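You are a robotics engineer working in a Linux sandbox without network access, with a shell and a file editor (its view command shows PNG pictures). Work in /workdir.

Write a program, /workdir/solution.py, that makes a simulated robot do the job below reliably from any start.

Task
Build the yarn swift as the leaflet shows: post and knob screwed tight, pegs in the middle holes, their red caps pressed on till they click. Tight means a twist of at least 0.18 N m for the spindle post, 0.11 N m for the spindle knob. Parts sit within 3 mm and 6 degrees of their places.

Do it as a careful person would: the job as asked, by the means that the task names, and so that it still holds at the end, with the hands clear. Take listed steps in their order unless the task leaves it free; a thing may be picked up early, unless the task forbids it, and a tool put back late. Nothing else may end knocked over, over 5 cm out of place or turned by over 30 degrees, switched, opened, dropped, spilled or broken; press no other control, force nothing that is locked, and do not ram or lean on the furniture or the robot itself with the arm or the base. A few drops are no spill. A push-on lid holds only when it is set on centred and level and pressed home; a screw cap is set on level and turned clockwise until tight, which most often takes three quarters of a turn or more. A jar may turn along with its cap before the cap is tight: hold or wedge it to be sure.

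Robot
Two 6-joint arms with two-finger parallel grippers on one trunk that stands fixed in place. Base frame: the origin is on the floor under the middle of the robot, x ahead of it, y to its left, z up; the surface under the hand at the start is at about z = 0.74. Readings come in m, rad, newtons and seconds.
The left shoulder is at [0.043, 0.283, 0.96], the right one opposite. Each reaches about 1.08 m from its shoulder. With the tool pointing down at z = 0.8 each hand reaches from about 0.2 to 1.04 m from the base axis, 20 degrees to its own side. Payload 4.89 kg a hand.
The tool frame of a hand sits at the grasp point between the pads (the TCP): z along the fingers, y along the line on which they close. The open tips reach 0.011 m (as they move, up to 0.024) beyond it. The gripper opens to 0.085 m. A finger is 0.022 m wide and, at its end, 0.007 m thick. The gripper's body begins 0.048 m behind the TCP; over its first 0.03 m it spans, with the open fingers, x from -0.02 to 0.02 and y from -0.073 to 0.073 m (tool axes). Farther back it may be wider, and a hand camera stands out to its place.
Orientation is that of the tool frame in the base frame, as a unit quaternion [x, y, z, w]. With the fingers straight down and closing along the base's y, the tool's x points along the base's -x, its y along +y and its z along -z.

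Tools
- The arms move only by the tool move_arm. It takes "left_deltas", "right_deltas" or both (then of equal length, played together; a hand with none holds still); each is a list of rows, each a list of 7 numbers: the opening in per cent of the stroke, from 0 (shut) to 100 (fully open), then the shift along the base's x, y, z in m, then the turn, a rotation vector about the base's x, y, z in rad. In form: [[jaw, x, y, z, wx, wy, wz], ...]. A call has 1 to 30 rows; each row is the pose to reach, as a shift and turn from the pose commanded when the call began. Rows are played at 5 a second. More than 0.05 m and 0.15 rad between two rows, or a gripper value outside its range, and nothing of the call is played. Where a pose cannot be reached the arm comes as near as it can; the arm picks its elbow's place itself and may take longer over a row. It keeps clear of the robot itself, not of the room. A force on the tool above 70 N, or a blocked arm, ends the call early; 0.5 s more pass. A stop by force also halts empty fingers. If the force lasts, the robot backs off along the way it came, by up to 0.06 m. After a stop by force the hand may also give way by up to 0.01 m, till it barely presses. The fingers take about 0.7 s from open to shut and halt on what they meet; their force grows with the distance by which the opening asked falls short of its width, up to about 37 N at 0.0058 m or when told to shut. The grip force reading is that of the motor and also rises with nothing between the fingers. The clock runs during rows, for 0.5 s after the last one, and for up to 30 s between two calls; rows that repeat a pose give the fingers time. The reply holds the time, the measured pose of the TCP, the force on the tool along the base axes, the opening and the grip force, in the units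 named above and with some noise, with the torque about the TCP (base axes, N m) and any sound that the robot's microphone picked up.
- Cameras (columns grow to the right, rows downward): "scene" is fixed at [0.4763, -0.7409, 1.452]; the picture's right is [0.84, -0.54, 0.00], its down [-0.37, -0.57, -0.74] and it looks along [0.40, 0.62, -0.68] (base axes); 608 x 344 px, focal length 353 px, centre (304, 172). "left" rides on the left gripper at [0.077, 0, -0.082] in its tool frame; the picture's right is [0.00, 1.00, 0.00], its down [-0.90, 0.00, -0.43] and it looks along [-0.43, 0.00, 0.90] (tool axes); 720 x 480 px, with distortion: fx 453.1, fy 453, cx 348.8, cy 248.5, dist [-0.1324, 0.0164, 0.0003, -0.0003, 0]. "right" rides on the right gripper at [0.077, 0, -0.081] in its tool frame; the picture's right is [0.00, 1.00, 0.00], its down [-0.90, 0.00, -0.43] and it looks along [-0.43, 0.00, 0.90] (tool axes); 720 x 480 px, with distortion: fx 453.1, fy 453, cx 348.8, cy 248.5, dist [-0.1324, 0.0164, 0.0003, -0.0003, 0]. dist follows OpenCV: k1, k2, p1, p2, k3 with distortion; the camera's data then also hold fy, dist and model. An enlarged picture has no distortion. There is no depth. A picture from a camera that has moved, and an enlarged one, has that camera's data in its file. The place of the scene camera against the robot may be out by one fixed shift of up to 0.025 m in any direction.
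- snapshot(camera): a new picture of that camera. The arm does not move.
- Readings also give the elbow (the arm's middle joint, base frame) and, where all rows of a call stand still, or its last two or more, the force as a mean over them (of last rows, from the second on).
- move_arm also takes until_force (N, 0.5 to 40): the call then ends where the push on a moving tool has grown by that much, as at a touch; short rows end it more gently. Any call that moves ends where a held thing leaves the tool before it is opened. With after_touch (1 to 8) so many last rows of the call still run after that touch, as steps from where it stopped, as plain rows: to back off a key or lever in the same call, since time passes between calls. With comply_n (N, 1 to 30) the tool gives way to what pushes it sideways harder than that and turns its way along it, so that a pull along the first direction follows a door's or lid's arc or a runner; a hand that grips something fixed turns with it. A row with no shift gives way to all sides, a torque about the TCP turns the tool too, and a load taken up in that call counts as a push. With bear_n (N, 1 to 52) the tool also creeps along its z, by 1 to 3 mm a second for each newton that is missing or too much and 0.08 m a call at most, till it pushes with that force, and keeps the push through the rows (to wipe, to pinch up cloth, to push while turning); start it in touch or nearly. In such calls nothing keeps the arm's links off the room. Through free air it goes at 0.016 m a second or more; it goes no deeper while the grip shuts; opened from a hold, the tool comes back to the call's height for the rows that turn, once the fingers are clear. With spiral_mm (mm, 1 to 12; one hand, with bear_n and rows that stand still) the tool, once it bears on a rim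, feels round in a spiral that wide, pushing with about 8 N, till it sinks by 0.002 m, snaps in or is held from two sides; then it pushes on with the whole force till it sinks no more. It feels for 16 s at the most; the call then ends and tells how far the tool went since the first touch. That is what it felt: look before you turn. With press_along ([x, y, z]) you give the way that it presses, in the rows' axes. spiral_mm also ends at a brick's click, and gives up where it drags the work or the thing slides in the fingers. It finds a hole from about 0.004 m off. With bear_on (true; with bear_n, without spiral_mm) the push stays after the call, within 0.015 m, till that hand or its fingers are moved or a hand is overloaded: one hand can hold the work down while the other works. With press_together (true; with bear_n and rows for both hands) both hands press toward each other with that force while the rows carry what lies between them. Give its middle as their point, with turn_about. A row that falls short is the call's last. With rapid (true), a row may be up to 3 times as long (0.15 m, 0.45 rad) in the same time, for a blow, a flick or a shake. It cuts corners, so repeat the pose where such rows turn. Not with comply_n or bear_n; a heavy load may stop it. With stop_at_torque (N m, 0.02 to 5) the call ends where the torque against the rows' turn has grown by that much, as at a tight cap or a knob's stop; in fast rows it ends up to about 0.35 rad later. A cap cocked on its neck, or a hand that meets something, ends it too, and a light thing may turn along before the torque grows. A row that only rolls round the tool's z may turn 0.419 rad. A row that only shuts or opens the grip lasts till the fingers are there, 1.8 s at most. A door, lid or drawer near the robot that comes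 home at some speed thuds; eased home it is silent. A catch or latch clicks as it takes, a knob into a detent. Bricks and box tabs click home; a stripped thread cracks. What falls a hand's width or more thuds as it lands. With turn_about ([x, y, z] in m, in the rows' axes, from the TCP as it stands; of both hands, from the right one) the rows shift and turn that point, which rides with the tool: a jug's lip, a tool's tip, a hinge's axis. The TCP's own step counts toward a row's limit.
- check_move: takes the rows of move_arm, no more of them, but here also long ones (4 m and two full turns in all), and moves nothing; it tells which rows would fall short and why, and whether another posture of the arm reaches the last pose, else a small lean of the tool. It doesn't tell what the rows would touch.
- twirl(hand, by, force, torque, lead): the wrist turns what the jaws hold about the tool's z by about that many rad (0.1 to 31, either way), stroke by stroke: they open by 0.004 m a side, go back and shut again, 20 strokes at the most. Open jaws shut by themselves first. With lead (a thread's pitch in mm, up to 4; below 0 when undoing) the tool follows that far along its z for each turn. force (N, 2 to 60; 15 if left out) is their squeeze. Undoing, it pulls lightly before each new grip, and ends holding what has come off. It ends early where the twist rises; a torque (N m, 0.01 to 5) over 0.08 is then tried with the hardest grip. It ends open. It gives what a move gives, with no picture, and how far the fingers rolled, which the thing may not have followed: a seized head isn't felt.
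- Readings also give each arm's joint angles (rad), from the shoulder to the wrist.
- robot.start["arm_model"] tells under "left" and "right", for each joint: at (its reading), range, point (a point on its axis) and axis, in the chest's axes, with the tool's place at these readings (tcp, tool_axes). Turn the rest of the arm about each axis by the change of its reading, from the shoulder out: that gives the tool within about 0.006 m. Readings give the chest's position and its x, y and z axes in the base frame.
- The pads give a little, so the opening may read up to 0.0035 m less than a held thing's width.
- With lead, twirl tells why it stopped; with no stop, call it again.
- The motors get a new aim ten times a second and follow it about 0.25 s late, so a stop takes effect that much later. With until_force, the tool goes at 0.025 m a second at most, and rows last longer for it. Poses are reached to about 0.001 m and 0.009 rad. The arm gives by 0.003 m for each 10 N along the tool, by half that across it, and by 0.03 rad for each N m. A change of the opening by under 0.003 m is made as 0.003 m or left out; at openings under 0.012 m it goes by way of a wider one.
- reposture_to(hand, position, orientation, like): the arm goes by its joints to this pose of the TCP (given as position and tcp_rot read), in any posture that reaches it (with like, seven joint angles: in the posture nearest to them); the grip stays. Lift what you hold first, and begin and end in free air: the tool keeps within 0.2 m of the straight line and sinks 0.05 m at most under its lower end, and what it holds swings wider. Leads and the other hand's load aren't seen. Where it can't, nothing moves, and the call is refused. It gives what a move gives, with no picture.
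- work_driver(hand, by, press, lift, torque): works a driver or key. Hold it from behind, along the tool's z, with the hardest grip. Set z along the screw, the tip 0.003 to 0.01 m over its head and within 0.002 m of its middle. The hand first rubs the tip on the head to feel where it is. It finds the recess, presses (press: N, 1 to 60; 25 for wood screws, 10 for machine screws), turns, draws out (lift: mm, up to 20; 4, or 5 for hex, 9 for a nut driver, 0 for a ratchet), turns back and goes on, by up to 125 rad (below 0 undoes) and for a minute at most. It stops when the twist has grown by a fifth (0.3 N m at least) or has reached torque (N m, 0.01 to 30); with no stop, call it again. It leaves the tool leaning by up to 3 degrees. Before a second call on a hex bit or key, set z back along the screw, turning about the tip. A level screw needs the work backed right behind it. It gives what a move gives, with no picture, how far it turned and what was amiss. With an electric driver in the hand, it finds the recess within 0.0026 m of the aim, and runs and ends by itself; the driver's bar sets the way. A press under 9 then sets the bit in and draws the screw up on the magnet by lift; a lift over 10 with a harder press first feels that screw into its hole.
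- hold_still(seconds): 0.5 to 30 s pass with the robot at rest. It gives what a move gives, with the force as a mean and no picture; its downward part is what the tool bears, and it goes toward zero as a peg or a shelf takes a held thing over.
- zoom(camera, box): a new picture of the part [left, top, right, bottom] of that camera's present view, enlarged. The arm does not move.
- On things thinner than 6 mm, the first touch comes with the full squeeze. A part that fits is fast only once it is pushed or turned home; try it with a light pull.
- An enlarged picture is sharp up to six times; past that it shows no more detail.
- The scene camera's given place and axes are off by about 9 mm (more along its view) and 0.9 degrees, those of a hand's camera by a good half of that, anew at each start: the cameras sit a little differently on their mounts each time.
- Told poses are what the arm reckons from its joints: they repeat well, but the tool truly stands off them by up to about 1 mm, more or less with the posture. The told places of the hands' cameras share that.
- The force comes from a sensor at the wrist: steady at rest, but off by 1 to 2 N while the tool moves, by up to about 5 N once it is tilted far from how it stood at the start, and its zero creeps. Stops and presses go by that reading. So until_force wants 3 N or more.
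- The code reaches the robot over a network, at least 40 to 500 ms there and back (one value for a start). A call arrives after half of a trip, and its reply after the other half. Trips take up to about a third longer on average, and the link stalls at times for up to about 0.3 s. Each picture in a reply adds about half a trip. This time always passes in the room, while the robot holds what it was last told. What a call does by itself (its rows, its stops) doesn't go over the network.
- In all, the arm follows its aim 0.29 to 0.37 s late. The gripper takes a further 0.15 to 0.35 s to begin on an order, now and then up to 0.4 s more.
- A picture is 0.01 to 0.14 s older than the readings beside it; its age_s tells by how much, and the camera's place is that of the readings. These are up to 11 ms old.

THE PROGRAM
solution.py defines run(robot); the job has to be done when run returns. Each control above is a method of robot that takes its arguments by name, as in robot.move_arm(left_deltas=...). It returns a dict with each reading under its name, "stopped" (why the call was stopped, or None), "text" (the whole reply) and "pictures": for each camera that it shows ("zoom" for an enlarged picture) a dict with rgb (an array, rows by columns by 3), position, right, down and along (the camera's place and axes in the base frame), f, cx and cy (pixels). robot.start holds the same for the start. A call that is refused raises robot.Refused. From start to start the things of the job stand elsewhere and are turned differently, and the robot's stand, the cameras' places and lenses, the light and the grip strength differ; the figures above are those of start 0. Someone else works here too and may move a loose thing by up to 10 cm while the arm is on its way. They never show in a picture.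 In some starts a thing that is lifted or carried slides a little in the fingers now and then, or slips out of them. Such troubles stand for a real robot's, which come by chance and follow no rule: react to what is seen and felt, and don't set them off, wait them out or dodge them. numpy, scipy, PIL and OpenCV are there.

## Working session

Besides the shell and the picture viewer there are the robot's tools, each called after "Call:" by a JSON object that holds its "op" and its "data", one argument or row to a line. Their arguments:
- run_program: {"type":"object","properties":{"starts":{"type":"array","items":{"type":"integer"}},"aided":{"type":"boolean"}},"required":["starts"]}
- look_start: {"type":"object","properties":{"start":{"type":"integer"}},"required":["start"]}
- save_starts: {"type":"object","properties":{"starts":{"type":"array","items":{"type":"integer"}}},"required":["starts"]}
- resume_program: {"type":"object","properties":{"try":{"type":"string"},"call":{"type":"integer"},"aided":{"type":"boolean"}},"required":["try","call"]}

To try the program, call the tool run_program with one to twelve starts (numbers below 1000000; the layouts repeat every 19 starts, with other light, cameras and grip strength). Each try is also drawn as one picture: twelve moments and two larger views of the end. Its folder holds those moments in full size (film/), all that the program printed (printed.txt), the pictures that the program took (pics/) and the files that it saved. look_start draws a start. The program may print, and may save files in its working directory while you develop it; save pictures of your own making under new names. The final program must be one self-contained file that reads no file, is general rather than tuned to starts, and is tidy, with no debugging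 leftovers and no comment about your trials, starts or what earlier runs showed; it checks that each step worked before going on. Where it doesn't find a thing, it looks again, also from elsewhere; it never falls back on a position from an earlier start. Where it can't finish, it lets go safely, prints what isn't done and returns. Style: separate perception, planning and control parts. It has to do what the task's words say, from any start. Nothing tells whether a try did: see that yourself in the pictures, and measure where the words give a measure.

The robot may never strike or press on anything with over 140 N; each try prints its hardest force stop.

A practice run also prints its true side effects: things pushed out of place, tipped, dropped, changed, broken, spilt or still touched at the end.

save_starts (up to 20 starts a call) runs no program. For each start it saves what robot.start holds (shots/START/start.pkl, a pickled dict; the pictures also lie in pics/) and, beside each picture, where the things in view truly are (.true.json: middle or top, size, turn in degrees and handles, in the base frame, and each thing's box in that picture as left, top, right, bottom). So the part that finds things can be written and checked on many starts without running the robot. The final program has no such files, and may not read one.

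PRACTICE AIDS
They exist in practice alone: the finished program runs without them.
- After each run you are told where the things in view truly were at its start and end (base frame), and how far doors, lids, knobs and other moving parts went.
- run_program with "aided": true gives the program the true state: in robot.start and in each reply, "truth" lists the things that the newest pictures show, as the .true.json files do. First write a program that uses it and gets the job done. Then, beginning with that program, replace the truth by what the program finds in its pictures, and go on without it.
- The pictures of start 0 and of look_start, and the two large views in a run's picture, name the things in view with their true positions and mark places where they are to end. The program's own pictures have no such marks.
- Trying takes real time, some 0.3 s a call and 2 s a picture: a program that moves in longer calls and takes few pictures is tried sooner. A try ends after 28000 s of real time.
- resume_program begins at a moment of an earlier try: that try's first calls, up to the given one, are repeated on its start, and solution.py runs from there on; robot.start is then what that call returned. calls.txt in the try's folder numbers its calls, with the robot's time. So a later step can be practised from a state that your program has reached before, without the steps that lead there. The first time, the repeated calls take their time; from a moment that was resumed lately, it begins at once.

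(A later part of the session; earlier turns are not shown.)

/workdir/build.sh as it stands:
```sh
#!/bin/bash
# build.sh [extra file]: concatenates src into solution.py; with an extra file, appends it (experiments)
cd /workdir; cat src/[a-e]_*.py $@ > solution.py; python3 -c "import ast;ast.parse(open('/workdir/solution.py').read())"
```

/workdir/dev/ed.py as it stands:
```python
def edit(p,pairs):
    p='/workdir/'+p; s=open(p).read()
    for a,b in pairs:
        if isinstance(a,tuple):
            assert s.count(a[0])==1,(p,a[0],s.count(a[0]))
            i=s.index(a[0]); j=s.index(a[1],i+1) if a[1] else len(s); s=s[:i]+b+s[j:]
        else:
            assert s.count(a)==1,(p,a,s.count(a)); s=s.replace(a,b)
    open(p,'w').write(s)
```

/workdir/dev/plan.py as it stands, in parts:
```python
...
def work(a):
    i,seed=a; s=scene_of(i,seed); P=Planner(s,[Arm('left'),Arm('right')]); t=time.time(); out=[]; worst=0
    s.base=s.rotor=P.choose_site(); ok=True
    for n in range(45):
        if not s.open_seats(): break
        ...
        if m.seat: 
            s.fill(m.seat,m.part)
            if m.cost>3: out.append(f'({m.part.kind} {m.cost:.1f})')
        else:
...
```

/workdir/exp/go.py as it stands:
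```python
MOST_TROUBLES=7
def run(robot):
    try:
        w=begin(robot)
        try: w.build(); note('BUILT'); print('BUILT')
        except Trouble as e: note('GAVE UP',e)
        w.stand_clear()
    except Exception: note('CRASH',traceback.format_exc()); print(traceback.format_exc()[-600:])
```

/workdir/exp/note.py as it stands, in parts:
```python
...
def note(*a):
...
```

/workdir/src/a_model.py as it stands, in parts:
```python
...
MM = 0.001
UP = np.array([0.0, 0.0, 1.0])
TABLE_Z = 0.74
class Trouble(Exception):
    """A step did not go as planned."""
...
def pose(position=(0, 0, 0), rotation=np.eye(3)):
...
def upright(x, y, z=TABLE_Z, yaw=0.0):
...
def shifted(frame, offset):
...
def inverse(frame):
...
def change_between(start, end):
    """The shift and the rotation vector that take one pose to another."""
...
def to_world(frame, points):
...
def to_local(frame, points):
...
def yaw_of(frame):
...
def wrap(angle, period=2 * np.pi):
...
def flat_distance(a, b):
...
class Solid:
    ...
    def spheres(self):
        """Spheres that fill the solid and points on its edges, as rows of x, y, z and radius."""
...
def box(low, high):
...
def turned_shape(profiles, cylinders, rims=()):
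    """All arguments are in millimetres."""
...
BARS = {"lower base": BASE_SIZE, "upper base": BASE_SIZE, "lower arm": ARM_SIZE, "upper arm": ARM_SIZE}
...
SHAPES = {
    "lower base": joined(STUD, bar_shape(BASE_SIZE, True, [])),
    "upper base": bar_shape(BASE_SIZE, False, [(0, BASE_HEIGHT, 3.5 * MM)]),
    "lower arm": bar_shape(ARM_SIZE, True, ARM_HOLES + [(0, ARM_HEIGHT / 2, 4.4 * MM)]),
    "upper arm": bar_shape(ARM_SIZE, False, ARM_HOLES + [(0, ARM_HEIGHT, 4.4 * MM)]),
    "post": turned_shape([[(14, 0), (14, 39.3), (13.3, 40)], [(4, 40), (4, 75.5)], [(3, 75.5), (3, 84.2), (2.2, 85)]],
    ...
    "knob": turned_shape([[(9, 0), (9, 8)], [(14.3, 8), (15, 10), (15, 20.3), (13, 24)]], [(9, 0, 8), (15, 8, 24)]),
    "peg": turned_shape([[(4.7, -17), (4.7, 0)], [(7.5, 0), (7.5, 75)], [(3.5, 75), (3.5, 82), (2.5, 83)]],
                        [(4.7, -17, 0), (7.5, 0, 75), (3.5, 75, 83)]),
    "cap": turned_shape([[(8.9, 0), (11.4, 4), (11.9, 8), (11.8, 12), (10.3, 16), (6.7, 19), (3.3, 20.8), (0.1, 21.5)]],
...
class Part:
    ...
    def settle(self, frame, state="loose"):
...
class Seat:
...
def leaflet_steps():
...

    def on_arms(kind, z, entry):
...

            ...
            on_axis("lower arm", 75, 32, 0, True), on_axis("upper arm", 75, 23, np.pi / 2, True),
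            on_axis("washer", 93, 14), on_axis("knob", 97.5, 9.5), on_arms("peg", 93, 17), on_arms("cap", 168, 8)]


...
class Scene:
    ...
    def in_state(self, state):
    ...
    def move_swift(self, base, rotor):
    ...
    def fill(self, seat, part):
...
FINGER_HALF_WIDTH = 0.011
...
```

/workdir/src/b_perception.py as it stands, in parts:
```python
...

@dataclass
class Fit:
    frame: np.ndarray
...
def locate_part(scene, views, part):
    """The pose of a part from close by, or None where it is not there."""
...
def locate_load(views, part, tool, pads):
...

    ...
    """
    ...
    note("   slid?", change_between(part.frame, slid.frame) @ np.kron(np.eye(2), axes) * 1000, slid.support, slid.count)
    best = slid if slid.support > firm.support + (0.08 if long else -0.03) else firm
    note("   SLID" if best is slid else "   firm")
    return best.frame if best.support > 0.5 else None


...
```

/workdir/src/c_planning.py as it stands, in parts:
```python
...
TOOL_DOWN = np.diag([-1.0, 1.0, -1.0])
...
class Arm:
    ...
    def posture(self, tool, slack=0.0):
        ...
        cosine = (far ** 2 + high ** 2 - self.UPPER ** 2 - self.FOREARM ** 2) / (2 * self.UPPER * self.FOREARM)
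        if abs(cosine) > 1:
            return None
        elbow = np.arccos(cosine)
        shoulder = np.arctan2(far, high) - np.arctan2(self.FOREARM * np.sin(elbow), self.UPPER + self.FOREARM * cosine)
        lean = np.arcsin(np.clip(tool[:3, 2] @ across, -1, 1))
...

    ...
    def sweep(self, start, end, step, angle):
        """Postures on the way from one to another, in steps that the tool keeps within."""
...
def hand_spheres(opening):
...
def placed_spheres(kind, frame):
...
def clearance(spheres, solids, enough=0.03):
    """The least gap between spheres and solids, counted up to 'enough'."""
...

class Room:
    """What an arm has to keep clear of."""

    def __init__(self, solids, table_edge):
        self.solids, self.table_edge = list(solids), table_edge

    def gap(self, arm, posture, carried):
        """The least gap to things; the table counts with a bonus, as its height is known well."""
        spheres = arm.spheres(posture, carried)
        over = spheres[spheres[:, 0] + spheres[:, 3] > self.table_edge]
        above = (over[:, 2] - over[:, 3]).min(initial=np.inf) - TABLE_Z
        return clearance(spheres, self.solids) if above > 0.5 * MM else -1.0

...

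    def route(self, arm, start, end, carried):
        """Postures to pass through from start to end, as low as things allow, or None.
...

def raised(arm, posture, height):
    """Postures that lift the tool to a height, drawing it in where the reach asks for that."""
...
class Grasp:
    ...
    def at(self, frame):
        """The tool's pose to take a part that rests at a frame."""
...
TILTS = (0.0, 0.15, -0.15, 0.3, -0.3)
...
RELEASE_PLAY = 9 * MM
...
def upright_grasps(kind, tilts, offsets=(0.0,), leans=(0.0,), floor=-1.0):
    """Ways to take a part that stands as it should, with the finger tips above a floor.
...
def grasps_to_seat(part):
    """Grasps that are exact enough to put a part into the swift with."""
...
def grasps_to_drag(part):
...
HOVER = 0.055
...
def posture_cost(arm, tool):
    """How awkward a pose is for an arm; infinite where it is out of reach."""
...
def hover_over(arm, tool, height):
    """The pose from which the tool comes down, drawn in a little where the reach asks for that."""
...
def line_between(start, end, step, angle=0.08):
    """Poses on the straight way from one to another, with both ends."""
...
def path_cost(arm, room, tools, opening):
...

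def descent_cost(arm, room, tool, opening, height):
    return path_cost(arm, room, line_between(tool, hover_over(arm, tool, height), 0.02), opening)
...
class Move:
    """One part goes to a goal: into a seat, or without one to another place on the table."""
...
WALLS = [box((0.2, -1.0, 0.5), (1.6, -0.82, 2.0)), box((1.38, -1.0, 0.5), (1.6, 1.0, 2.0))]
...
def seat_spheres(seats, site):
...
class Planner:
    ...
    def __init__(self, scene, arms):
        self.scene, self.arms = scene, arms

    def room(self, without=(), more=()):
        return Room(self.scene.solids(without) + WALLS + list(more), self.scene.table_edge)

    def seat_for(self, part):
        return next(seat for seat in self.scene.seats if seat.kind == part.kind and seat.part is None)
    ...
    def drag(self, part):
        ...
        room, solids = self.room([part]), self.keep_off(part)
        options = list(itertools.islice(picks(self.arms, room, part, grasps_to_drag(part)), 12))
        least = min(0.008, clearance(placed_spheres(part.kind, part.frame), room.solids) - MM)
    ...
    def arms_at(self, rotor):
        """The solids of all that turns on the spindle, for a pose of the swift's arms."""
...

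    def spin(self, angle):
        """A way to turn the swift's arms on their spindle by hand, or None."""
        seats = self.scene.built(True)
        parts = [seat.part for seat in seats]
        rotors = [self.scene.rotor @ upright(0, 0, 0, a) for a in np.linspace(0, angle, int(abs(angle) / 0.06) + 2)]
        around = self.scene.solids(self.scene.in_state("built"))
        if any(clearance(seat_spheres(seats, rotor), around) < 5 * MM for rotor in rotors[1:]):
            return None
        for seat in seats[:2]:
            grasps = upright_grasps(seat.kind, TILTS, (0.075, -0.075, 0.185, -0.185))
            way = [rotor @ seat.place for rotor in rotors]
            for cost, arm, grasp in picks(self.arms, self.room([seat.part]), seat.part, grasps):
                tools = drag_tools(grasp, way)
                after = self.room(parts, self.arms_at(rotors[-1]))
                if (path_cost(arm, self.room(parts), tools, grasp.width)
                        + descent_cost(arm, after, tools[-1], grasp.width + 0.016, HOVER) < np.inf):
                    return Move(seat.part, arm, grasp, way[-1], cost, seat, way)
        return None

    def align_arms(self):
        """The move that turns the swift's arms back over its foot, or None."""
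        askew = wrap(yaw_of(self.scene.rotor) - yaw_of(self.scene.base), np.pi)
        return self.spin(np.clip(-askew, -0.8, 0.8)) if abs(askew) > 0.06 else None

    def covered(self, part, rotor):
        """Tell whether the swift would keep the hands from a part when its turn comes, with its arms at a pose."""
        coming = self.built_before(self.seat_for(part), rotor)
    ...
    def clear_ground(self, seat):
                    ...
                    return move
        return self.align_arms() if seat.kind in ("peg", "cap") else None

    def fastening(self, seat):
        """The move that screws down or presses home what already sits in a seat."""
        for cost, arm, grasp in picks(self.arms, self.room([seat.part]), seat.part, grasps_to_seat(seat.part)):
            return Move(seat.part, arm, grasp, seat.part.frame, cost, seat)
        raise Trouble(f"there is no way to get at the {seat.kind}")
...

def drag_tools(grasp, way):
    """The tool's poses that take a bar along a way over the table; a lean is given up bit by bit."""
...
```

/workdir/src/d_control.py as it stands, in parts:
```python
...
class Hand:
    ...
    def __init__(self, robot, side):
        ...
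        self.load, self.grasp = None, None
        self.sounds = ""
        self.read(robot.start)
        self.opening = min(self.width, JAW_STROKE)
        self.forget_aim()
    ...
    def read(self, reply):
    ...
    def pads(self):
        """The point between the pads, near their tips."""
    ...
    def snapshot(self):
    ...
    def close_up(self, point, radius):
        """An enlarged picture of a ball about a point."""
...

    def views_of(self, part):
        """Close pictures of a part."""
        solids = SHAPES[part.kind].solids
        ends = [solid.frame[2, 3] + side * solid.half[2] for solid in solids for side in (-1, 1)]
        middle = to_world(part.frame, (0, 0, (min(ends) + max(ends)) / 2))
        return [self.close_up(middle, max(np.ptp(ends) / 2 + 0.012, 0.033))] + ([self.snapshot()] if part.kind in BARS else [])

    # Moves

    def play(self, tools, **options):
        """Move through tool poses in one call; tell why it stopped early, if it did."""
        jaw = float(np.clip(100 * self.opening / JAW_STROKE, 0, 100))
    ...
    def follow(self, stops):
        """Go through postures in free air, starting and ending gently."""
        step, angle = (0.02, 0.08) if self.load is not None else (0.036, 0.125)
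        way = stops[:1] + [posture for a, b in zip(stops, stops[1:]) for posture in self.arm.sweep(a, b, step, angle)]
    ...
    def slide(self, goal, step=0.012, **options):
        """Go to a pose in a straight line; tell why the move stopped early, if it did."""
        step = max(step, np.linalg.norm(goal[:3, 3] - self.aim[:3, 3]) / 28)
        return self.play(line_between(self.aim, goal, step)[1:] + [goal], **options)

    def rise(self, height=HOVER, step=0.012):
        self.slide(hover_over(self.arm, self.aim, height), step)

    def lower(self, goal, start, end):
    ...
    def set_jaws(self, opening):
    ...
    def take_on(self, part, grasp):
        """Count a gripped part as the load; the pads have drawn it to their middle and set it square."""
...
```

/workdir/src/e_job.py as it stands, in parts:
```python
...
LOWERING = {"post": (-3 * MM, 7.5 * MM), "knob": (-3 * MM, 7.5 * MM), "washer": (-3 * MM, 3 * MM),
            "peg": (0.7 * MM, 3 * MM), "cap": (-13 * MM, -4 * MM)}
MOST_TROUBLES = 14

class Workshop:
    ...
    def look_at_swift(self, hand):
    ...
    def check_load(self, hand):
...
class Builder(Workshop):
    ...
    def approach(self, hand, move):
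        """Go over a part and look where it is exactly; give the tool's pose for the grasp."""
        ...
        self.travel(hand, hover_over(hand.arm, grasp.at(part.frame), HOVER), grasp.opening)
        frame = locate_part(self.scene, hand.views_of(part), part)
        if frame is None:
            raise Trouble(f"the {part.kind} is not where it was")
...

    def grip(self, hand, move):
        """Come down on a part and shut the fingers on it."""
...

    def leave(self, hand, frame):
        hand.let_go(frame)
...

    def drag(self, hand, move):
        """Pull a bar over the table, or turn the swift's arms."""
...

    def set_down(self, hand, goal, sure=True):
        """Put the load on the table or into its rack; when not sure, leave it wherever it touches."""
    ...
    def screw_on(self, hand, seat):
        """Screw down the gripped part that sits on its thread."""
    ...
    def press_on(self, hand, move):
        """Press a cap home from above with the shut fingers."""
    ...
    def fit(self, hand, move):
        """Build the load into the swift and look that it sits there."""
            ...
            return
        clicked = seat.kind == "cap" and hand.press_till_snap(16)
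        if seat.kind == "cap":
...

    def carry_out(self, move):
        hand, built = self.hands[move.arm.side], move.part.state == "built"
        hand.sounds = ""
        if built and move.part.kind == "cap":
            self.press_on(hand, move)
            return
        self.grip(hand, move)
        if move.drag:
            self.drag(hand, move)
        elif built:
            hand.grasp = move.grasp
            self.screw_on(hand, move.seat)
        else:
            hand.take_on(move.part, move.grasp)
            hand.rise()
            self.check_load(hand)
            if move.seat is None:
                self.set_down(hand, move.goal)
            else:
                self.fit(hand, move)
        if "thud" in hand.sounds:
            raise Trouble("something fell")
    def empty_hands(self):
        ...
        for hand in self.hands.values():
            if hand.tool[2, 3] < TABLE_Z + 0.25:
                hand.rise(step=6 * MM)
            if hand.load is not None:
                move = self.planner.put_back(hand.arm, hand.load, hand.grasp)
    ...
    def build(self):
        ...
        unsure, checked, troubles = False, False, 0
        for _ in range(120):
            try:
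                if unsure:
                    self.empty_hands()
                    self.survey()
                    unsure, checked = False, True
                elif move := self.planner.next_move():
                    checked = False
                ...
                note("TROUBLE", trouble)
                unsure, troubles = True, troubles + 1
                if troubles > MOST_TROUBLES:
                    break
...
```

View /tmp/a.png

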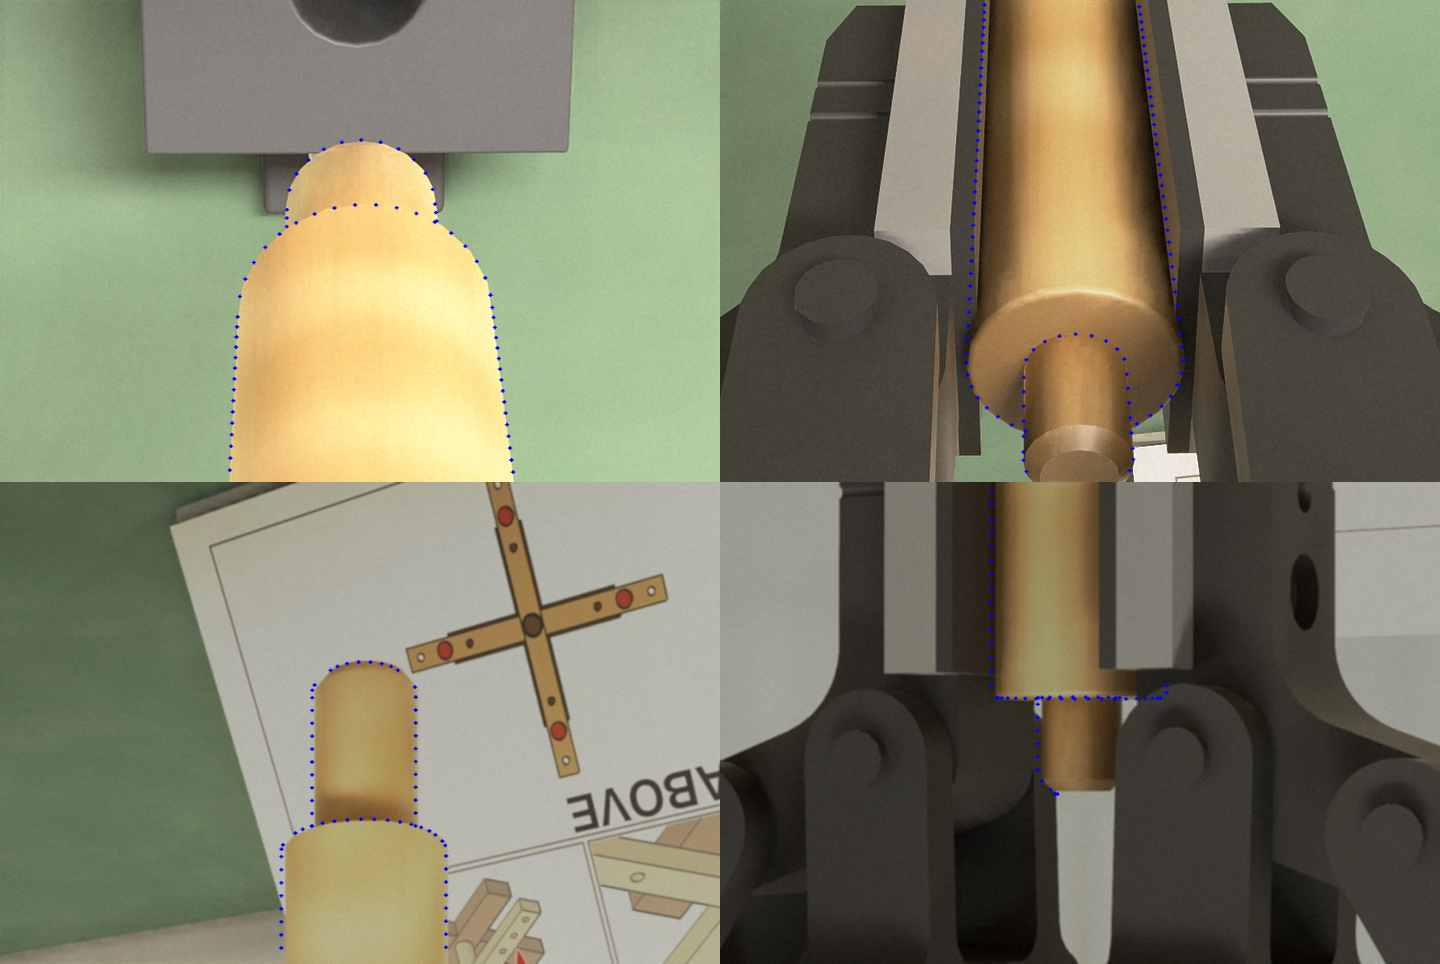

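```bash
cd /workdir && cp -r src src_v3 && cat > /tmp/e1.py <<'EOF'
exec(open('dev/ed.py').read())
edit('src/a_model.py',[
('''    "peg": turned_shape([[(4.7, -17), (4.7, 0)], [(7.5, 0), (7.5, 75)], [(3.5, 75), (3.5, 82), (2.5, 83)]],
                        [(4.7, -17, 0), (7.5, 0, 75), (3.5, 75, 83)]),''',
'''    "peg": turned_shape([[(3.3, -15.8), (4.7, -14.4), (4.7, 0)], [(7.5, 0.2), (7.5, 74.8)],
                         [(3.5, 75), (3.5, 81.9), (2.4, 83)]], [(4.7, -16, 0), (7.5, 0, 75), (3.5, 75, 83)]),'''),
('on_arms("peg", 93, 17)','on_arms("peg", 93, 16)'),
])
edit('src/b_perception.py',[
('''    best = slid if slid.support > firm.support + (0.08 if long else -0.03) else firm
''','''    risen = to_world(slid.frame, to_local(part.frame, pads))[2] - pads[2] > 1.5 * MM
    best = slid if slid.support > firm.support + (0.25 if risen else 0.08 if long else -0.03) else firm
'''),
])
edit('src/c_planning.py',[
('''        if abs(cosine) > 1:
            return None
        elbow = np.arccos(cosine)
''','''        if abs(cosine) > 1 + 0.1 * slack:
            return None
        cosine = np.clip(cosine, -1, 1)
        elbow = np.arccos(cosine)
'''),
(('class Room:','    def gap(self'),'''class Room:
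    """What an arm has to keep clear of."""

    def __init__(self, solids, table_edge, failed=()):
        self.solids, self.table_edge, self.failed = list(solids), table_edge, failed

    def penalty(self, tool):
        """What it costs to try a pose that is much like one that has led to trouble."""
        return sum(flat_distance(tool, other) < 0.02 and np.linalg.norm(change_between(tool, other)[3:]) < 0.3
                   for other in self.failed)

'''),
(('    def route(self','def raised('),'''    def open_above(self, arm, tool, carried):
        """Tell whether the tool can rise from a pose till it is above everything."""
        stops = raised(arm, arm.posture(tool), TABLE_Z + 0.23)
        return stops is not None and all(self.gap(arm, posture, carried) > 6 * MM
                                         for a, b in zip(stops, stops[1:]) for posture in arm.sweep(a, b, 0.035, 0.2))

    def route(self, arm, start, end, carried):
        """Postures to pass through from start to end, as low as things allow, or None.

        The gap asked for is less near an end that itself lies close to something.
        """
        solids = self.solids + [box((self.table_edge, -1.0, 0.6), (1.6, 1.0, TABLE_Z))]
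        ends = [(arm.tool(posture)[:3, 3], clearance(arm.spheres(posture, carried), solids))
                for posture in (start, end)]

        def free(posture, margin):
            point = arm.tool(posture)[:3, 3]
            need = min(gap - MM + 0.2 * max(np.linalg.norm(point - place) - 0.08, 0) for place, gap in ends)
            return clearance(arm.spheres(posture, carried), solids) > min(need, margin)

        hub = np.append(arm.posture(pose((0.62, 0.25 * arm.sign, 1.08), TOOL_DOWN))[:5], (start[5] + end[5]) / 2)
        heights = (0, 0.84, 0.89, 0.94, 1.0, 1.06, 1.13)
        for margin, via, height in itertools.product((12 * MM, 3 * MM), ([], [hub]), heights):
            rise, fall = raised(arm, start, height), raised(arm, end, height)
            if rise is None or fall is None:
                continue
            stops = rise + via + fall[::-1]
            if all(free(posture, margin) for a, b in zip(stops, stops[1:]) for posture in arm.sweep(a, b, 0.015, 0.07)):
                return stops
        return None


'''),
(('def descent_cost(','@dataclass\nclass Move'),'''def descent_cost(arm, room, tool, opening, height, load=np.empty((0, 4))):
    """The cost of coming down to a pose and of leaving it; load gives spheres in the tool frame."""
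    hover = hover_over(arm, tool, height)
    cost = path_cost(arm, room, line_between(tool, hover, 0.02), opening)
    carried = np.vstack([hand_spheres(round(opening, 3)), load])
    return cost if cost < np.inf and room.open_above(arm, hover, carried) else np.inf


def picks(arms, room, part, grasps, lifted=True):
    """The ways to take a part that are in reach and free, as cost, arm and grasp, the easiest first."""
    tools = [(grasp, grasp.at(part.frame)) for grasp in grasps]
    options = [(posture_cost(arm, tool) + grasp.cost + room.penalty(tool), arm, grasp, tool)
               for arm in arms for grasp, tool in tools]
    for cost, arm, grasp, tool in sorted(options, key=lambda option: option[0]):
        if cost == np.inf:
            return
        load = placed_spheres(part.kind, inverse(grasp.tool)) if lifted else np.empty((0, 4))
        cost += descent_cost(arm, room, tool, grasp.opening, HOVER, load)
        if cost < np.inf:
            yield cost, arm, grasp


def best_goal(arm, room, grasp, goals, rise):
    """The cost and pose of the best of the goals for a part in this grasp; goals come with costs of their own."""
    options = [(posture_cost(arm, goal @ grasp.tool) + cost, goal) for goal, cost in goals]
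    best = (np.inf, None)
    for cost, goal in sorted(options, key=lambda option: option[0])[:16]:
        if cost >= best[0] - 0.1:
            break
        cost += descent_cost(arm, room, goal @ grasp.tool, grasp.width + RELEASE_PLAY, rise)
        best = min(best, (cost, goal), key=lambda option: option[0])
    return best


'''),
('''        self.scene, self.arms = scene, arms

    def room(self, without=(), more=()):
        return Room(self.scene.solids(without) + WALLS + list(more), self.scene.table_edge)
''','''        self.scene, self.arms = scene, arms
        self.failed = []        # the tool's poses in grasps that have led to trouble

    def room(self, without=(), more=()):
        return Room(self.scene.solids(without) + WALLS + list(more), self.scene.table_edge, self.failed)
'''),
('picks(self.arms, room, part, grasps_to_drag(part)), 12)','picks(self.arms, room, part, grasps_to_drag(part), lifted=False), 12)'),
(('    def spin(self','    def covered('),'''    def spin(self, angle):
        """A way to nudge the swift's arms round with open fingers astride one of them, or None."""
        seats = self.scene.built(True)
        parts = [seat.part for seat in seats]
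        rotors = turns_of(self.scene.rotor, 0, angle)
        around = self.scene.solids(self.scene.in_state("built"))
        if any(clearance(seat_spheres(seats, rotor), around) < 5 * MM for rotor in rotors[1:]):
            return None
        after = self.room(parts, self.arms_at(rotors[-1]))
        for radius, seat in itertools.product((0.185, 0.075), seats[:2]):
            grasps = upright_grasps(seat.kind, TILTS, (radius, -radius))
            for cost, arm, grasp in picks(self.arms, self.room([seat.part]), seat.part, grasps, lifted=False):
                beyond = angle + np.sign(angle) * (grasp.opening - grasp.width) / 2 / (radius + FINGER_HALF_WIDTH)
                way = [rotor @ seat.place for rotor in turns_of(self.scene.rotor, 0, beyond) + rotors[-1:]]
                tools = drag_tools(grasp, way)
                if (path_cost(arm, self.room(parts), tools, grasp.opening)
                        + descent_cost(arm, after, tools[-1], grasp.opening, HOVER) < np.inf):
                    return Move(seat.part, arm, grasp, way[-1], cost, seat, way)
        return None

    def align_arms(self, allowed):
        """The move that turns the swift's arms back over its foot, or None."""
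        askew = wrap(yaw_of(self.scene.rotor) - yaw_of(self.scene.base), np.pi)
        return self.spin(np.clip(-askew, -0.8, 0.8)) if abs(askew) > allowed else None

'''),
('''        return self.align_arms() if seat.kind in ("peg", "cap") else None
''','''        if seat.kind not in ("peg", "cap"):
            return None
        return self.align_arms(0.2 if any(other.kind == "peg" for other in scene.built(True)) else 0.045)
'''),
('''        for cost, arm, grasp in picks(self.arms, self.room([seat.part]), seat.part, grasps_to_seat(seat.part)):
''','''        room = self.room([seat.part])
        for cost, arm, grasp in picks(self.arms, room, seat.part, grasps_to_seat(seat.part), lifted=False):
'''),
('            return self.align_arms()\n','            return self.align_arms(0.075)\n'),
('''def drag_tools(grasp, way):''','''def turns_of(frame, start, end):
    """A frame turned about its own z from one angle to another, in small steps."""
    return [frame @ upright(0, 0, 0, yaw) for yaw in np.linspace(start, end, int(abs(end - start) / 0.04) + 2)]


def drag_tools(grasp, way):'''),
])
edit('src/d_control.py',[
('''        self.sounds = ""
        self.read(robot.start)''','''        self.sounds = ""
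        self.in_free_air = True
        self.read(robot.start)'''),
(('    def views_of(self','    # Moves'),'''    def views_of(self, part):
        """Close pictures of a part; a long one is taken end by end."""
        solids = SHAPES[part.kind].solids
        heights = [solid.frame[2, 3] + side * solid.half[2] for solid in solids for side in (-1, 1)]
        low, high = min(heights), max(heights)
        if high - low > 0.06:
            return [self.close_up(to_world(part.frame, (0, 0, z)), 0.028) for z in (low + 0.015, high - 0.01)]
        views = [self.close_up(to_world(part.frame, (0, 0, (low + high) / 2)), 0.033)]
        return views + [self.snapshot()] if part.kind in BARS else views

'''),
('''        step, angle = (0.02, 0.08) if''','''        self.in_free_air = True
        step, angle = (0.02, 0.08) if'''),
('''        step = max(step, np.linalg.norm(goal[:3, 3] - self.aim[:3, 3]) / 28)
''','''        self.in_free_air = False
        step = max(step, np.linalg.norm(goal[:3, 3] - self.aim[:3, 3]) / 28)
'''),
('''        self.slide(hover_over(self.arm, self.aim, height), step)
''','''        """Go up by a height, or by as much of it as the arm reaches."""
        tools = [hover_over(self.arm, self.aim, height * share) for share in (1, 0.75, 0.5, 0.25)]
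        self.slide(next((tool for tool in tools if self.arm.posture(tool, 0.1) is not None), self.aim), step)

    def back_off(self):
        """Leave the work straight upward."""
        if not self.in_free_air:
            self.rise(step=3 * MM)
            self.in_free_air = True
'''),
])
edit('src/e_job.py',[
('''            "peg": (0.7 * MM, 3 * MM), "cap": (-13 * MM, -4 * MM)}
''','''            "peg": (2.5 * MM, 6.5 * MM), "cap": (-13 * MM, -4 * MM)}
# The swift's arms rock under a push, so a part on them is eased back to this height before it is let go.
RELEASE_HEIGHTS = {"peg": 5.5 * MM, "cap": 3 * MM}
'''),
(('    def grip(self, hand, move):','    def leave(self'),'''    def straddle(self, hand, move):
        """Come down with a finger on either side of a part."""
        tool = self.approach(hand, move)
        stopped = hand.slide(tool, 5 * MM, until_force=6)
        note(" down", stopped, (hand.tool - tool)[:3, 3] * 1000)
        if stopped and hand.tool[2, 3] > tool[2, 3] + 2 * MM:
            raise Trouble(f"something is in the way to the {move.part.kind}")

    def grip(self, hand, move):
        self.straddle(hand, move)
        if not hand.grip(move.grasp.width):
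            hand.set_jaws(move.grasp.opening)
            raise Trouble(f"the {move.part.kind} could not be gripped")
        note(" closed", hand.width * 1000, hand.force)

'''),
(('    def drag(self, hand, move):','    def set_down('),'''    def push_along(self, hand, move, force):
        """Follow a move's way with the fingers about its bar; give where that ends, or None if it is blocked."""
        error = move.part.frame @ inverse(move.drag[0])
        tools = drag_tools(move.grasp, [error @ frame for frame in move.drag])
        stopped = hand.play(tools[1:] + tools[-1:], until_force=force)
        note(" dragged", stopped, hand.force)
        return None if stopped else error @ move.goal

    def drag(self, hand, move):
        """Pull a bar over the table."""
        self.grip(hand, move)
        frame = self.push_along(hand, move, 15)
        hand.set_jaws(move.grasp.width + RELEASE_PLAY)
        move.part.settle(frame)
        if frame is None:
            raise Trouble(f"the {move.part.kind} met something")
        hand.rise()

    def turn_arms(self, hand, move):
        """Nudge the swift's arms round without gripping them, so that they do not rock."""
        self.straddle(hand, move)
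        frame = self.push_along(hand, move, 6)
        if frame is None:
            raise Trouble("the swift's arms met something")
        self.scene.move_swift(self.scene.base, frame @ inverse(move.seat.place))
        hand.rise(step=6 * MM)
        self.look_at_swift(hand)

'''),
(('        clicked = seat.kind == "cap"','        frame = locate_part(self.scene, hand.views_of(part), part)\n        if frame is None or flat'),
'''        if seat.kind in RELEASE_HEIGHTS:
            hand.slide(shifted(goal @ hand.grasp.tool, UP * RELEASE_HEIGHTS[seat.kind]), 1.5 * MM)
        if hand.load is not None:
            self.leave(hand, goal)
        self.scene.fill(seat, part)
'''),
(('    def carry_out(self','        if "thud" in hand.sounds'),'''    def carry_out(self, move):
        hand, built = self.hands[move.arm.side], move.part.state == "built"
        hand.sounds = ""
        if move.drag:
            (self.turn_arms if built else self.drag)(hand, move)
        elif built and move.part.kind == "cap":
            self.press_on(hand, move)
        elif built:
            self.grip(hand, move)
            hand.grasp = move.grasp
            self.screw_on(hand, move.seat)
        else:
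            self.grip(hand, move)
            hand.take_on(move.part, move.grasp)
            hand.rise()
            self.check_load(hand)
            if move.seat is None:
                self.set_down(hand, move.goal)
            else:
                self.fit(hand, move)
'''),
('''            if hand.tool[2, 3] < TABLE_Z + 0.25:
                hand.rise(step=6 * MM)
''','''            hand.back_off()
'''),
('''        for _ in range(120):
            try:
''','''        for _ in range(120):
            tried = []
            try:
'''),
('''                    checked = False
                    self.carry_out(move)''','''                    checked, tried = False, [move.grasp.at(move.part.frame)]
                    self.carry_out(move)'''),
('''                unsure, troubles = True, troubles + 1
''','''                self.planner.failed += tried
                unsure, troubles = True, troubles + 1
'''),
])
EOF
python3 /tmp/e1.py && ./build.sh exp/note.py exp/go.py
time python3 dev/plan.py 0 2 9 11
```

```text
2 [ 0.73 -0.08] 60 4s/2 upper base 1.2, !!LOOP
9 [ 0.73 -0.04] 60 8s/2 upper base 1.2, cap 0.6, cap 0.5, !!LOOP
11 [ 0.72 -0.12] 45 4s/2 upper base 1.3, !!LOOP
real	0m8.673s
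user	0m16.158s
sys	0m0.104s
```

```bash
cd /workdir && python3 - <<'EOF'
exec(open('dev/ed.py').read())
edit('dev/plan.py',[("""            s.fill(m.seat,m.part)
""","""            was=m.part.state=='built'; s.fill(m.seat,m.part); m.seat.fast=was or m.part.kind!='cap'
"""),("range(45)","range(55)")])
EOF
time python3 dev/plan.py 0
```

```text
1 [ 0.73 -0.12] 60 51s/12 upper base 1.2, cap 0.4, cap 2.2
0 [ 0.72 -0.1 ] 45 53s/14 upper base 1.3, cap 0.3, knob 1.8
3 [ 0.72 -0.04] 45 41s/11 upper base 1.2
2 [ 0.73 -0.08] 60 49s/15 upper base 1.2
4 [ 0.72 -0.12] 45 56s/16 upper base 1.8, knob 0.2
5 [ 0.73 -0.12] 60 51s/14 upper base 1.2
7 [ 0.73 -0.08] 60 48s/13 upper base 1.3, cap 0.5, cap 1.9
6 [ 0.73 -0.12] 60 54s/12 upper base 1.0, knob 0.7, cap 2.1
8 [ 0.72 -0.1 ] 45 52s/15 upper base 0.9, knob 0.9
9 [ 0.73 -0.04] 60 52s/11 upper base 1.2, cap 0.6, cap 0.5, cap 0.7, lower arm lean0.1 1.9
10 [ 0.73 -0.12] 60 42s/10 upper base 1.0
11 [ 0.72 -0.12] 45 53s/15 upper base 1.3, DRAG lower arm lean0.2 4.9
12 [ 0.73 -0.02] 60 51s/13 upper base 1.2, cap 0.7, knob 0.6
13 [ 0.73 -0.12] 60 53s/15 upper base 1.1, cap 0.5, cap 2.2
14 [ 0.73 -0.12] 60 47s/10 upper base 1.2, cap 0.5, knob 1.0, cap 2.0
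15 [ 0.73 -0.12] 60 52s/12 upper base 1.3, cap 0.2, knob 0.4, cap 1.8
16 [ 0.72 -0.12] 45 55s/15 upper base 1.3, knob 1.8
17 [ 0.78 -0.04] 60 65s/12 upper base 1.1, cap 1.2, upper arm lean0.2 3.1, cap 2.3
18 [ 0.73 -0.08] 60 56s/17 upper base 1.2, cap 0.4, cap 0.6, knob 2.0
real	8m21.767s
user	16m9.660s
sys	0m0.172s
```

```bash
cd /workdir && ./build.sh exp/note.py exp/go.py && tail -3 solution.py
```

```text
        except Trouble as e: note('GAVE UP',e)
        w.stand_clear()
    except Exception: note('CRASH',traceback.format_exc()); print(traceback.format_exc()[-600:])
```

Call:
{"op": "run_program", "data": {
  "starts": [1,2,3,4],
  "aided": true
}}

```text
start 1: the program ran to its end; ended at 2001 s after 835 calls; force stops 0; side effects: none; picture: runs/037_start1/film.png
truly, at the start (base frame, m): 
truly, at the end (base frame, m): studded foot bar middle [0.717, -0.119, 0.756], turned -119.0 degrees; cross foot bar middle [0.717, -0.119, 0.751], turned 152.0 degrees; swift arm middle [0.716, -0.119, 0.824], turned -118.0 degrees; swift arm middle [0.716, -0.119, 0.824], turned -27.0 degrees; brass washer middle [0.716, -0.119, 0.834], turned -139.0 degrees; yarn peg middle [0.581, -0.068, 0.875], turned -14.0 degrees; yarn peg middle [0.931, -0.114, 0.747], turned -30.0 degrees; yarn peg middle [0.782, 0.004, 0.866], turned 166.0 degrees; yarn peg middle [1.134, -0.353, 0.748], turned 78.0 degrees; spindle post middle [0.717, -0.119, 0.804], turned 52.0 degrees; spindle knob middle [0.717, -0.119, 0.849], turned -4.0 degrees; peg cap middle [0.66, -0.39, 0.75], turned -122.0 degrees; peg cap middle [0.937, -0.178, 0.75], turned -62.0 degrees; peg cap middle [0.927, -0.282, 0.75], turned -63.0 degrees; peg cap middle [0.961, -0.099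, 0.75], turned -148.0 degrees
Looking again: the cap is not where it was
Looking again: the seat of the lower arm is not where it was
Looking again: the peg is not seen in its seat
Looking again: the peg is not seen in its seat
Looking again: there is no way to take the peg
Looking again: there is no way to take the peg
Looking again: there is no way to take the peg
Looking again: there is no way to take the peg

start 2: the program ran to its end; ended at 1873 s after 768 calls; force stops 0; side effects: sw peg2 on the floor; picture: runs/037_start2/film.png
truly, at the start (base frame, m): 
truly, at the end (base frame, m): studded foot bar middle [0.752, -0.074, 0.756], turned -116.0 degrees; cross foot bar middle [0.752, -0.074, 0.751], turned 155.0 degrees; nylon ring middle [0.752, -0.073, 0.81], turned 24.0 degrees; swift arm middle [0.753, -0.074, 0.824], turned -21.0 degrees; swift arm middle [0.753, -0.074, 0.824], turned -110.0 degrees; brass washer middle [0.753, -0.074, 0.834], turned -169.0 degrees; yarn peg middle [0.622, -0.024, 0.866], turned -66.0 degrees; yarn peg middle [0.704, -0.205, 0.866], turned -41.0 degrees; yarn peg middle [0.34, 0.037, 0.008], turned -3.0 degrees; yarn peg middle [0.68, 0.054, 0.748], turned 110.0 degrees; spindle post middle [0.752, -0.074, 0.804], turned 158.0 degrees; spindle knob middle [0.752, -0.074, 0.849], turned 18.0 degrees; peg cap middle [0.711, -0.242, 0.75], turned -144.0 degrees; peg cap middle [0.823, -0.216, 0.75], turned 158.0 degrees; peg cap middle [0.909, -0.267, 0.75], turned -52.0 degrees; peg cap middle [0.946, -0.126, 0.75], turned -166.0 degrees
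Looking again: the lower arm does not sit right between the fingers
Looking again: the peg is not seen in its seat
Looking again: there is no way to take the peg
Looking again: there is no way to take the peg
Looking again: there is no way to take the peg
Looking again: there is no way to take the peg
Looking again: there is no way to take the peg
Looking again: there is no way to take the peg

start 3: the program ran to its end; ended at 2040 s after 884 calls; force stops 0; side effects: sw peg1 on the floor; sw peg2 on the floor; picture: runs/037_start3/film.png
truly, at the start (base frame, m): 
truly, at the end (base frame, m): studded foot bar middle [0.716, -0.037, 0.756], turned -125.0 degrees; cross foot bar middle [0.716, -0.037, 0.751], turned 146.0 degrees; swift arm middle [0.717, -0.037, 0.824], turned -125.0 degrees; swift arm middle [0.717, -0.037, 0.824], turned -35.0 degrees; brass washer middle [0.717, -0.037, 0.834], turned -133.0 degrees; yarn peg middle [0.637, -0.152, 0.866], turned -6.0 degrees; yarn peg middle [0.756, -0.197, 0.008], turned -109.0 degrees; yarn peg middle [0.438, -0.153, 0.008], turned -114.0 degrees; yarn peg middle [0.832, -0.116, 0.866], turned -156.0 degrees; spindle post middle [0.716, -0.037, 0.804], turned 20.0 degrees; spindle knob middle [0.716, -0.037, 0.849], turned 90.0 degrees; peg cap middle [0.763, -0.191, 0.75], turned 176.0 degrees; peg cap middle [1.034, -0.351, 0.751], turned -125.0 degrees; peg cap middle [0.946, -0.218, 0.75], turned 45.0 degrees; peg cap middle [1.045, -0.412, 0.75], turned 1.0 degrees
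Looking again: the cap is not seen in its seat
Looking again: a peg is missing
Looking again: there is no way to take the peg
Looking again: there is no way to take the peg
Looking again: there is no way to take the peg
Looking again: there is no way to take the peg
Looking again: there is no way to take the peg
Looking again: there is no way to take the peg

start 4: the program ran to its end; ended at 1376 s after 665 calls; force stops 0; side effects: none; picture: runs/037_start4/film.png
truly, at the start (base frame, m): 
truly, at the end (base frame, m): studded foot bar middle [0.714, -0.112, 0.756], turned 42.0 degrees; cross foot bar middle [0.714, -0.112, 0.751], turned 133.0 degrees; swift arm middle [0.714, -0.112, 0.824], turned -135.0 degrees; swift arm middle [0.714, -0.112, 0.824], turned -45.0 degrees; brass washer middle [0.714, -0.112, 0.834], turned -128.0 degrees; yarn peg middle [0.813, -0.21, 0.867], turned -75.0 degrees; yarn peg middle [0.812, -0.012, 0.866], turned -60.0 degrees; yarn peg middle [0.616, -0.211, 0.866], turned -90.0 degrees; yarn peg middle [0.614, -0.013, 0.865], turned -60.0 degrees; spindle post middle [0.714, -0.112, 0.804], turned -24.0 degrees; spindle knob middle [0.714, -0.112, 0.849], turned -113.0 degrees; peg cap middle [0.616, -0.211, 0.918], turned -10.0 degrees; peg cap middle [0.813, -0.21, 0.919], turned -18.0 degrees; peg cap middle [0.614, -0.013, 0.917], turned -61.0 degrees; peg cap middle [0.812, -0.012, 0.918], turned 122.0 degrees
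BUILT
```

```bash
cd /workdir && for s in 1 2 3; do echo == $s; awk '/PICK knob seat/{f=1} f' runs/037_start$s/log.txt | grep -v "check\|  firm\|slid?\|stroke\|tighten\|closed\| down \|STATE" | cut -c1-130 | awk '/TROUBLE/{n++} n<2' | tail -32; done
```

```text
== 1
582   HEARD thud
584 inspect peg [ 4.78 -0.15  0.  ] 0.101 297
584 TROUBLE the peg is not seen in its seat
605 swift False [-4.74 -1.95  0.  ] 0.002 0.261 902
605 swift True [-0.92  1.72  0.  ] 0.543 0.252 3154
605 swift False [-0.46 -0.02  0.  ] 0.006 0.406 835
605 swift True [-0.75  0.33  0.  ] 0.532 0.474 2805
605  small peg 0.855 [1.   0.   0.75] 0.0 0.566
605  small peg 0.845 [1.05 0.1  0.75] 0.0 0.324
605  small peg 0.848 [1.07 0.03 0.75] 0.0 0.2
605  small peg 0.861 [1.06 0.05 0.75] 0.0 0.232
605 survey lost ['peg']
627 swift False [ 0.16 -0.22  0.  ] -0.008 0.558 1237
627 swift True [-0.29  0.34  0.  ] 0.0 0.573 3633
627  small peg 0.795 [ 1.11 -0.22  0.75] 0.0 0.386
627  small peg 0.799 [ 1.09 -0.08  0.75] 0.0 0.26
627  small peg 0.806 [ 1.09 -0.09  0.75] 0.0 0.236
627 survey lost ['peg']
627 PICK lower arm seat right 2.22 2.387 [ 0.71 -0.12  0.81] [ 0.48  0.9   1.05  0.    0.   -1.11]
630 inspect lower arm [1.19 0.11 0.  ] 0.96 274
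633  dragged None [0.6 0.5 0.1]
636 swift False [ 0.14 -0.08  0.  ] -0.005 0.719 196
636 swift True [ 0.56 -0.13  0.  ] 0.012 0.489 464
636 PICK peg seat right 0.0 1.029 [1.   0.   0.75] [ 0.41  1.37  0.52  0.5  -0.35 -2.58]
640 inspect peg [-0.61  1.97  0.  ] 0.87 184
646 in hand peg [ 0.6   0.14 -0.    0.   -2.76 -3.73] 0.984 127
651 in hand peg [-0.02 -1.06 -0.   -0.    0.86 -0.94] 0.936 125
652 swift False [0. 0. 0.] 0.0 0.0 0
652 swift True [-1.46 -1.12  0.  ] -0.002 0.992 122
653 seat peg [-0.57 -0.06  0.46] 1.0 98
656  lowered [0.64 0.16 3.9 ] [ 2.1 -0.2  2.8] [ 0.18 -0.08  0.21]
661 inspect peg [ 3.44 -5.86  0.  ] 0.229 218
== 2
490 swift True [-0.13  0.39  0.  ] 0.001 0.957 234
491 seat peg [ 0.26  0.14 -0.18] 1.0 59
494  lowered [0.53 0.02 2.38] [ 0.   0.4 -0.2] [-0.08  0.02  0.01]
497   HEARD thud
499 inspect peg [ 5.91 -3.32  0.  ] 0.074 285
499 TROUBLE the peg is not seen in its seat
500   HEARD thud
520 swift False [0.78 0.3  0.  ] 0.002 0.089 868
520 swift True [ 0.16 -0.43  0.  ] 0.001 0.126 2620
520 swift False [-0.2  -0.03  0.  ] 0.002 0.586 882
520 swift True [-0.24 -0.56  0.  ] 0.123 0.529 2798
520  small peg 0.84 [ 1.09 -0.14  0.75] 0.0 0.251
520  small peg 0.868 [ 1.07 -0.03  0.75] 0.0 0.293
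520  small peg 0.863 [ 1.09 -0.15  0.75] 0.0 0.384
520  small peg 0.861 [1.06 0.06 0.75] 0.0 0.324
520  small peg 0.827 [ 1.11 -0.3   0.75] 0.0 0.504
520 survey lost ['peg']
542 swift False [-0.18  0.06  0.  ] 0.002 0.654 1622
542 swift True [ 0.07 -0.18  0.  ] 0.0 0.688 4187
542  small peg 0.807 [1.05 0.08 0.75] 0.0 0.332
542  small peg 0.839 [ 1.07 -0.05  0.75] 0.0 0.257
542  small peg 0.819 [ 1.07 -0.02  0.75] 0.0 0.278
542 survey lost ['peg']
542 PICK peg seat right 0.0 0.013 [ 0.76 -0.34  0.76] [-0.07  0.68  1.5   0.    0.   -0.07]
545 inspect peg [-0.14  0.65  0.  ] 0.993 290
551 in hand peg [ 0.48 -0.26  0.    0.    0.33 -0.14] 0.962 156
555 in hand peg [ 0.08 -0.1   0.    0.    1.25 -0.15] 0.962 158
556 swift False [-0.98 -0.44  0.  ] 0.006 0.688 298
556 swift True [0.7  0.25 0.  ] -0.009 0.831 419
557 seat peg [-0.    0.21  0.38] 1.0 60
560  lowered [ 0.12 -0.13  2.62] [-0.4  0.3 -0.4] [-0.06 -0.04  0.03]
565 inspect peg [0.23 0.47 0.  ] 0.89 299
== 3
559 inspect peg [-0.65 -1.22  0.  ] 0.968 185
565 in hand peg [  0.12   0.07   0.     0.02  -2.83 -16.35] 0.977 133
569 in hand peg [ 0.58 -0.1   0.   -0.    1.03 -3.77] 0.94 134
570 swift False [0. 0. 0.] 0.0 0.0 0
570 swift True [-2.75 -0.9   0.  ] 0.024 0.887 124
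571 seat peg [ 1.01  0.15 -0.7 ] 1.0 100
574  lowered [0.28 0.01 2.78] [2.7 1.2 1.4] [-0.17  0.38 -0.11]
579 inspect peg [2.24 0.63 0.  ] 0.792 216
579 PICK lower arm seat left 2.22 2.404 [ 0.71 -0.04  0.81] [-0.21  0.9   1.04  0.    0.   -1.23]
583 inspect lower arm [ 2.42 -0.06  0.  ] 0.989 272
586  dragged None [-0.3 -0.6  0.7]
589 swift False [ 0.46 -0.24  0.  ] 0.002 0.68 181
589 swift True [-0.32  0.49  0.  ] 0.012 0.482 510
589 PICK peg by left 0.0 0.967 [0.74 0.07 0.75] [-0.04  1.13  0.85 -0.55 -0.61 -0.75]
592 inspect peg [ 1.14 -0.01  0.  ] 0.908 207
598 in hand peg [ 0.56  0.07  0.    0.   -0.12 -8.84] 0.957 138
603 in hand peg [ 0.91  0.53 -0.   -0.    1.93 -0.87] 0.986 142
605  lowered [ 0.07 -0.16  0.08] [0.5 0.4 0.4] [-0.04  0.08  0.01]
607 PICK lower arm seat left 2.22 2.502 [ 0.72 -0.04  0.81] [-0.66  0.77  1.28  0.    0.    1.88]
610 inspect lower arm [0.28 0.56 0.  ] 0.881 270
613  dragged None [-0.5  0.5  1.4]
616 swift False [-0.37  0.33  0.  ] -0.005 0.691 188
616 swift True [-0.08 -0.55  0.  ] -0.005 0.628 616
616 PICK peg seat right 0.0 0.008 [ 0.75 -0.29  0.76] [0.   0.7  1.48 0.   0.   0.  ]
621 inspect peg [-1.32 -0.18  0.  ] 0.997 298
627 in hand peg [-0.27  0.39  0.    0.    2.47 -0.15] 0.872 148
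630 in hand peg [ 0.33  0.28  0.    0.    1.34 -0.22] 0.91 156
631 swift False [-1.23 -0.9   0.  ] 0.001 0.664 286
631 swift True [-0.18 -0.14  0.  ] -0.002 0.716 476
632 seat peg [0.15 0.3  0.41] 1.0 59
635  lowered [ 0.02 -0.73  2.88] [-0.3  0.1  0.1] [-0.01 -0.04  0.02]
640 inspect peg [ 1.06 -0.1   0.  ] 0.787 300
```

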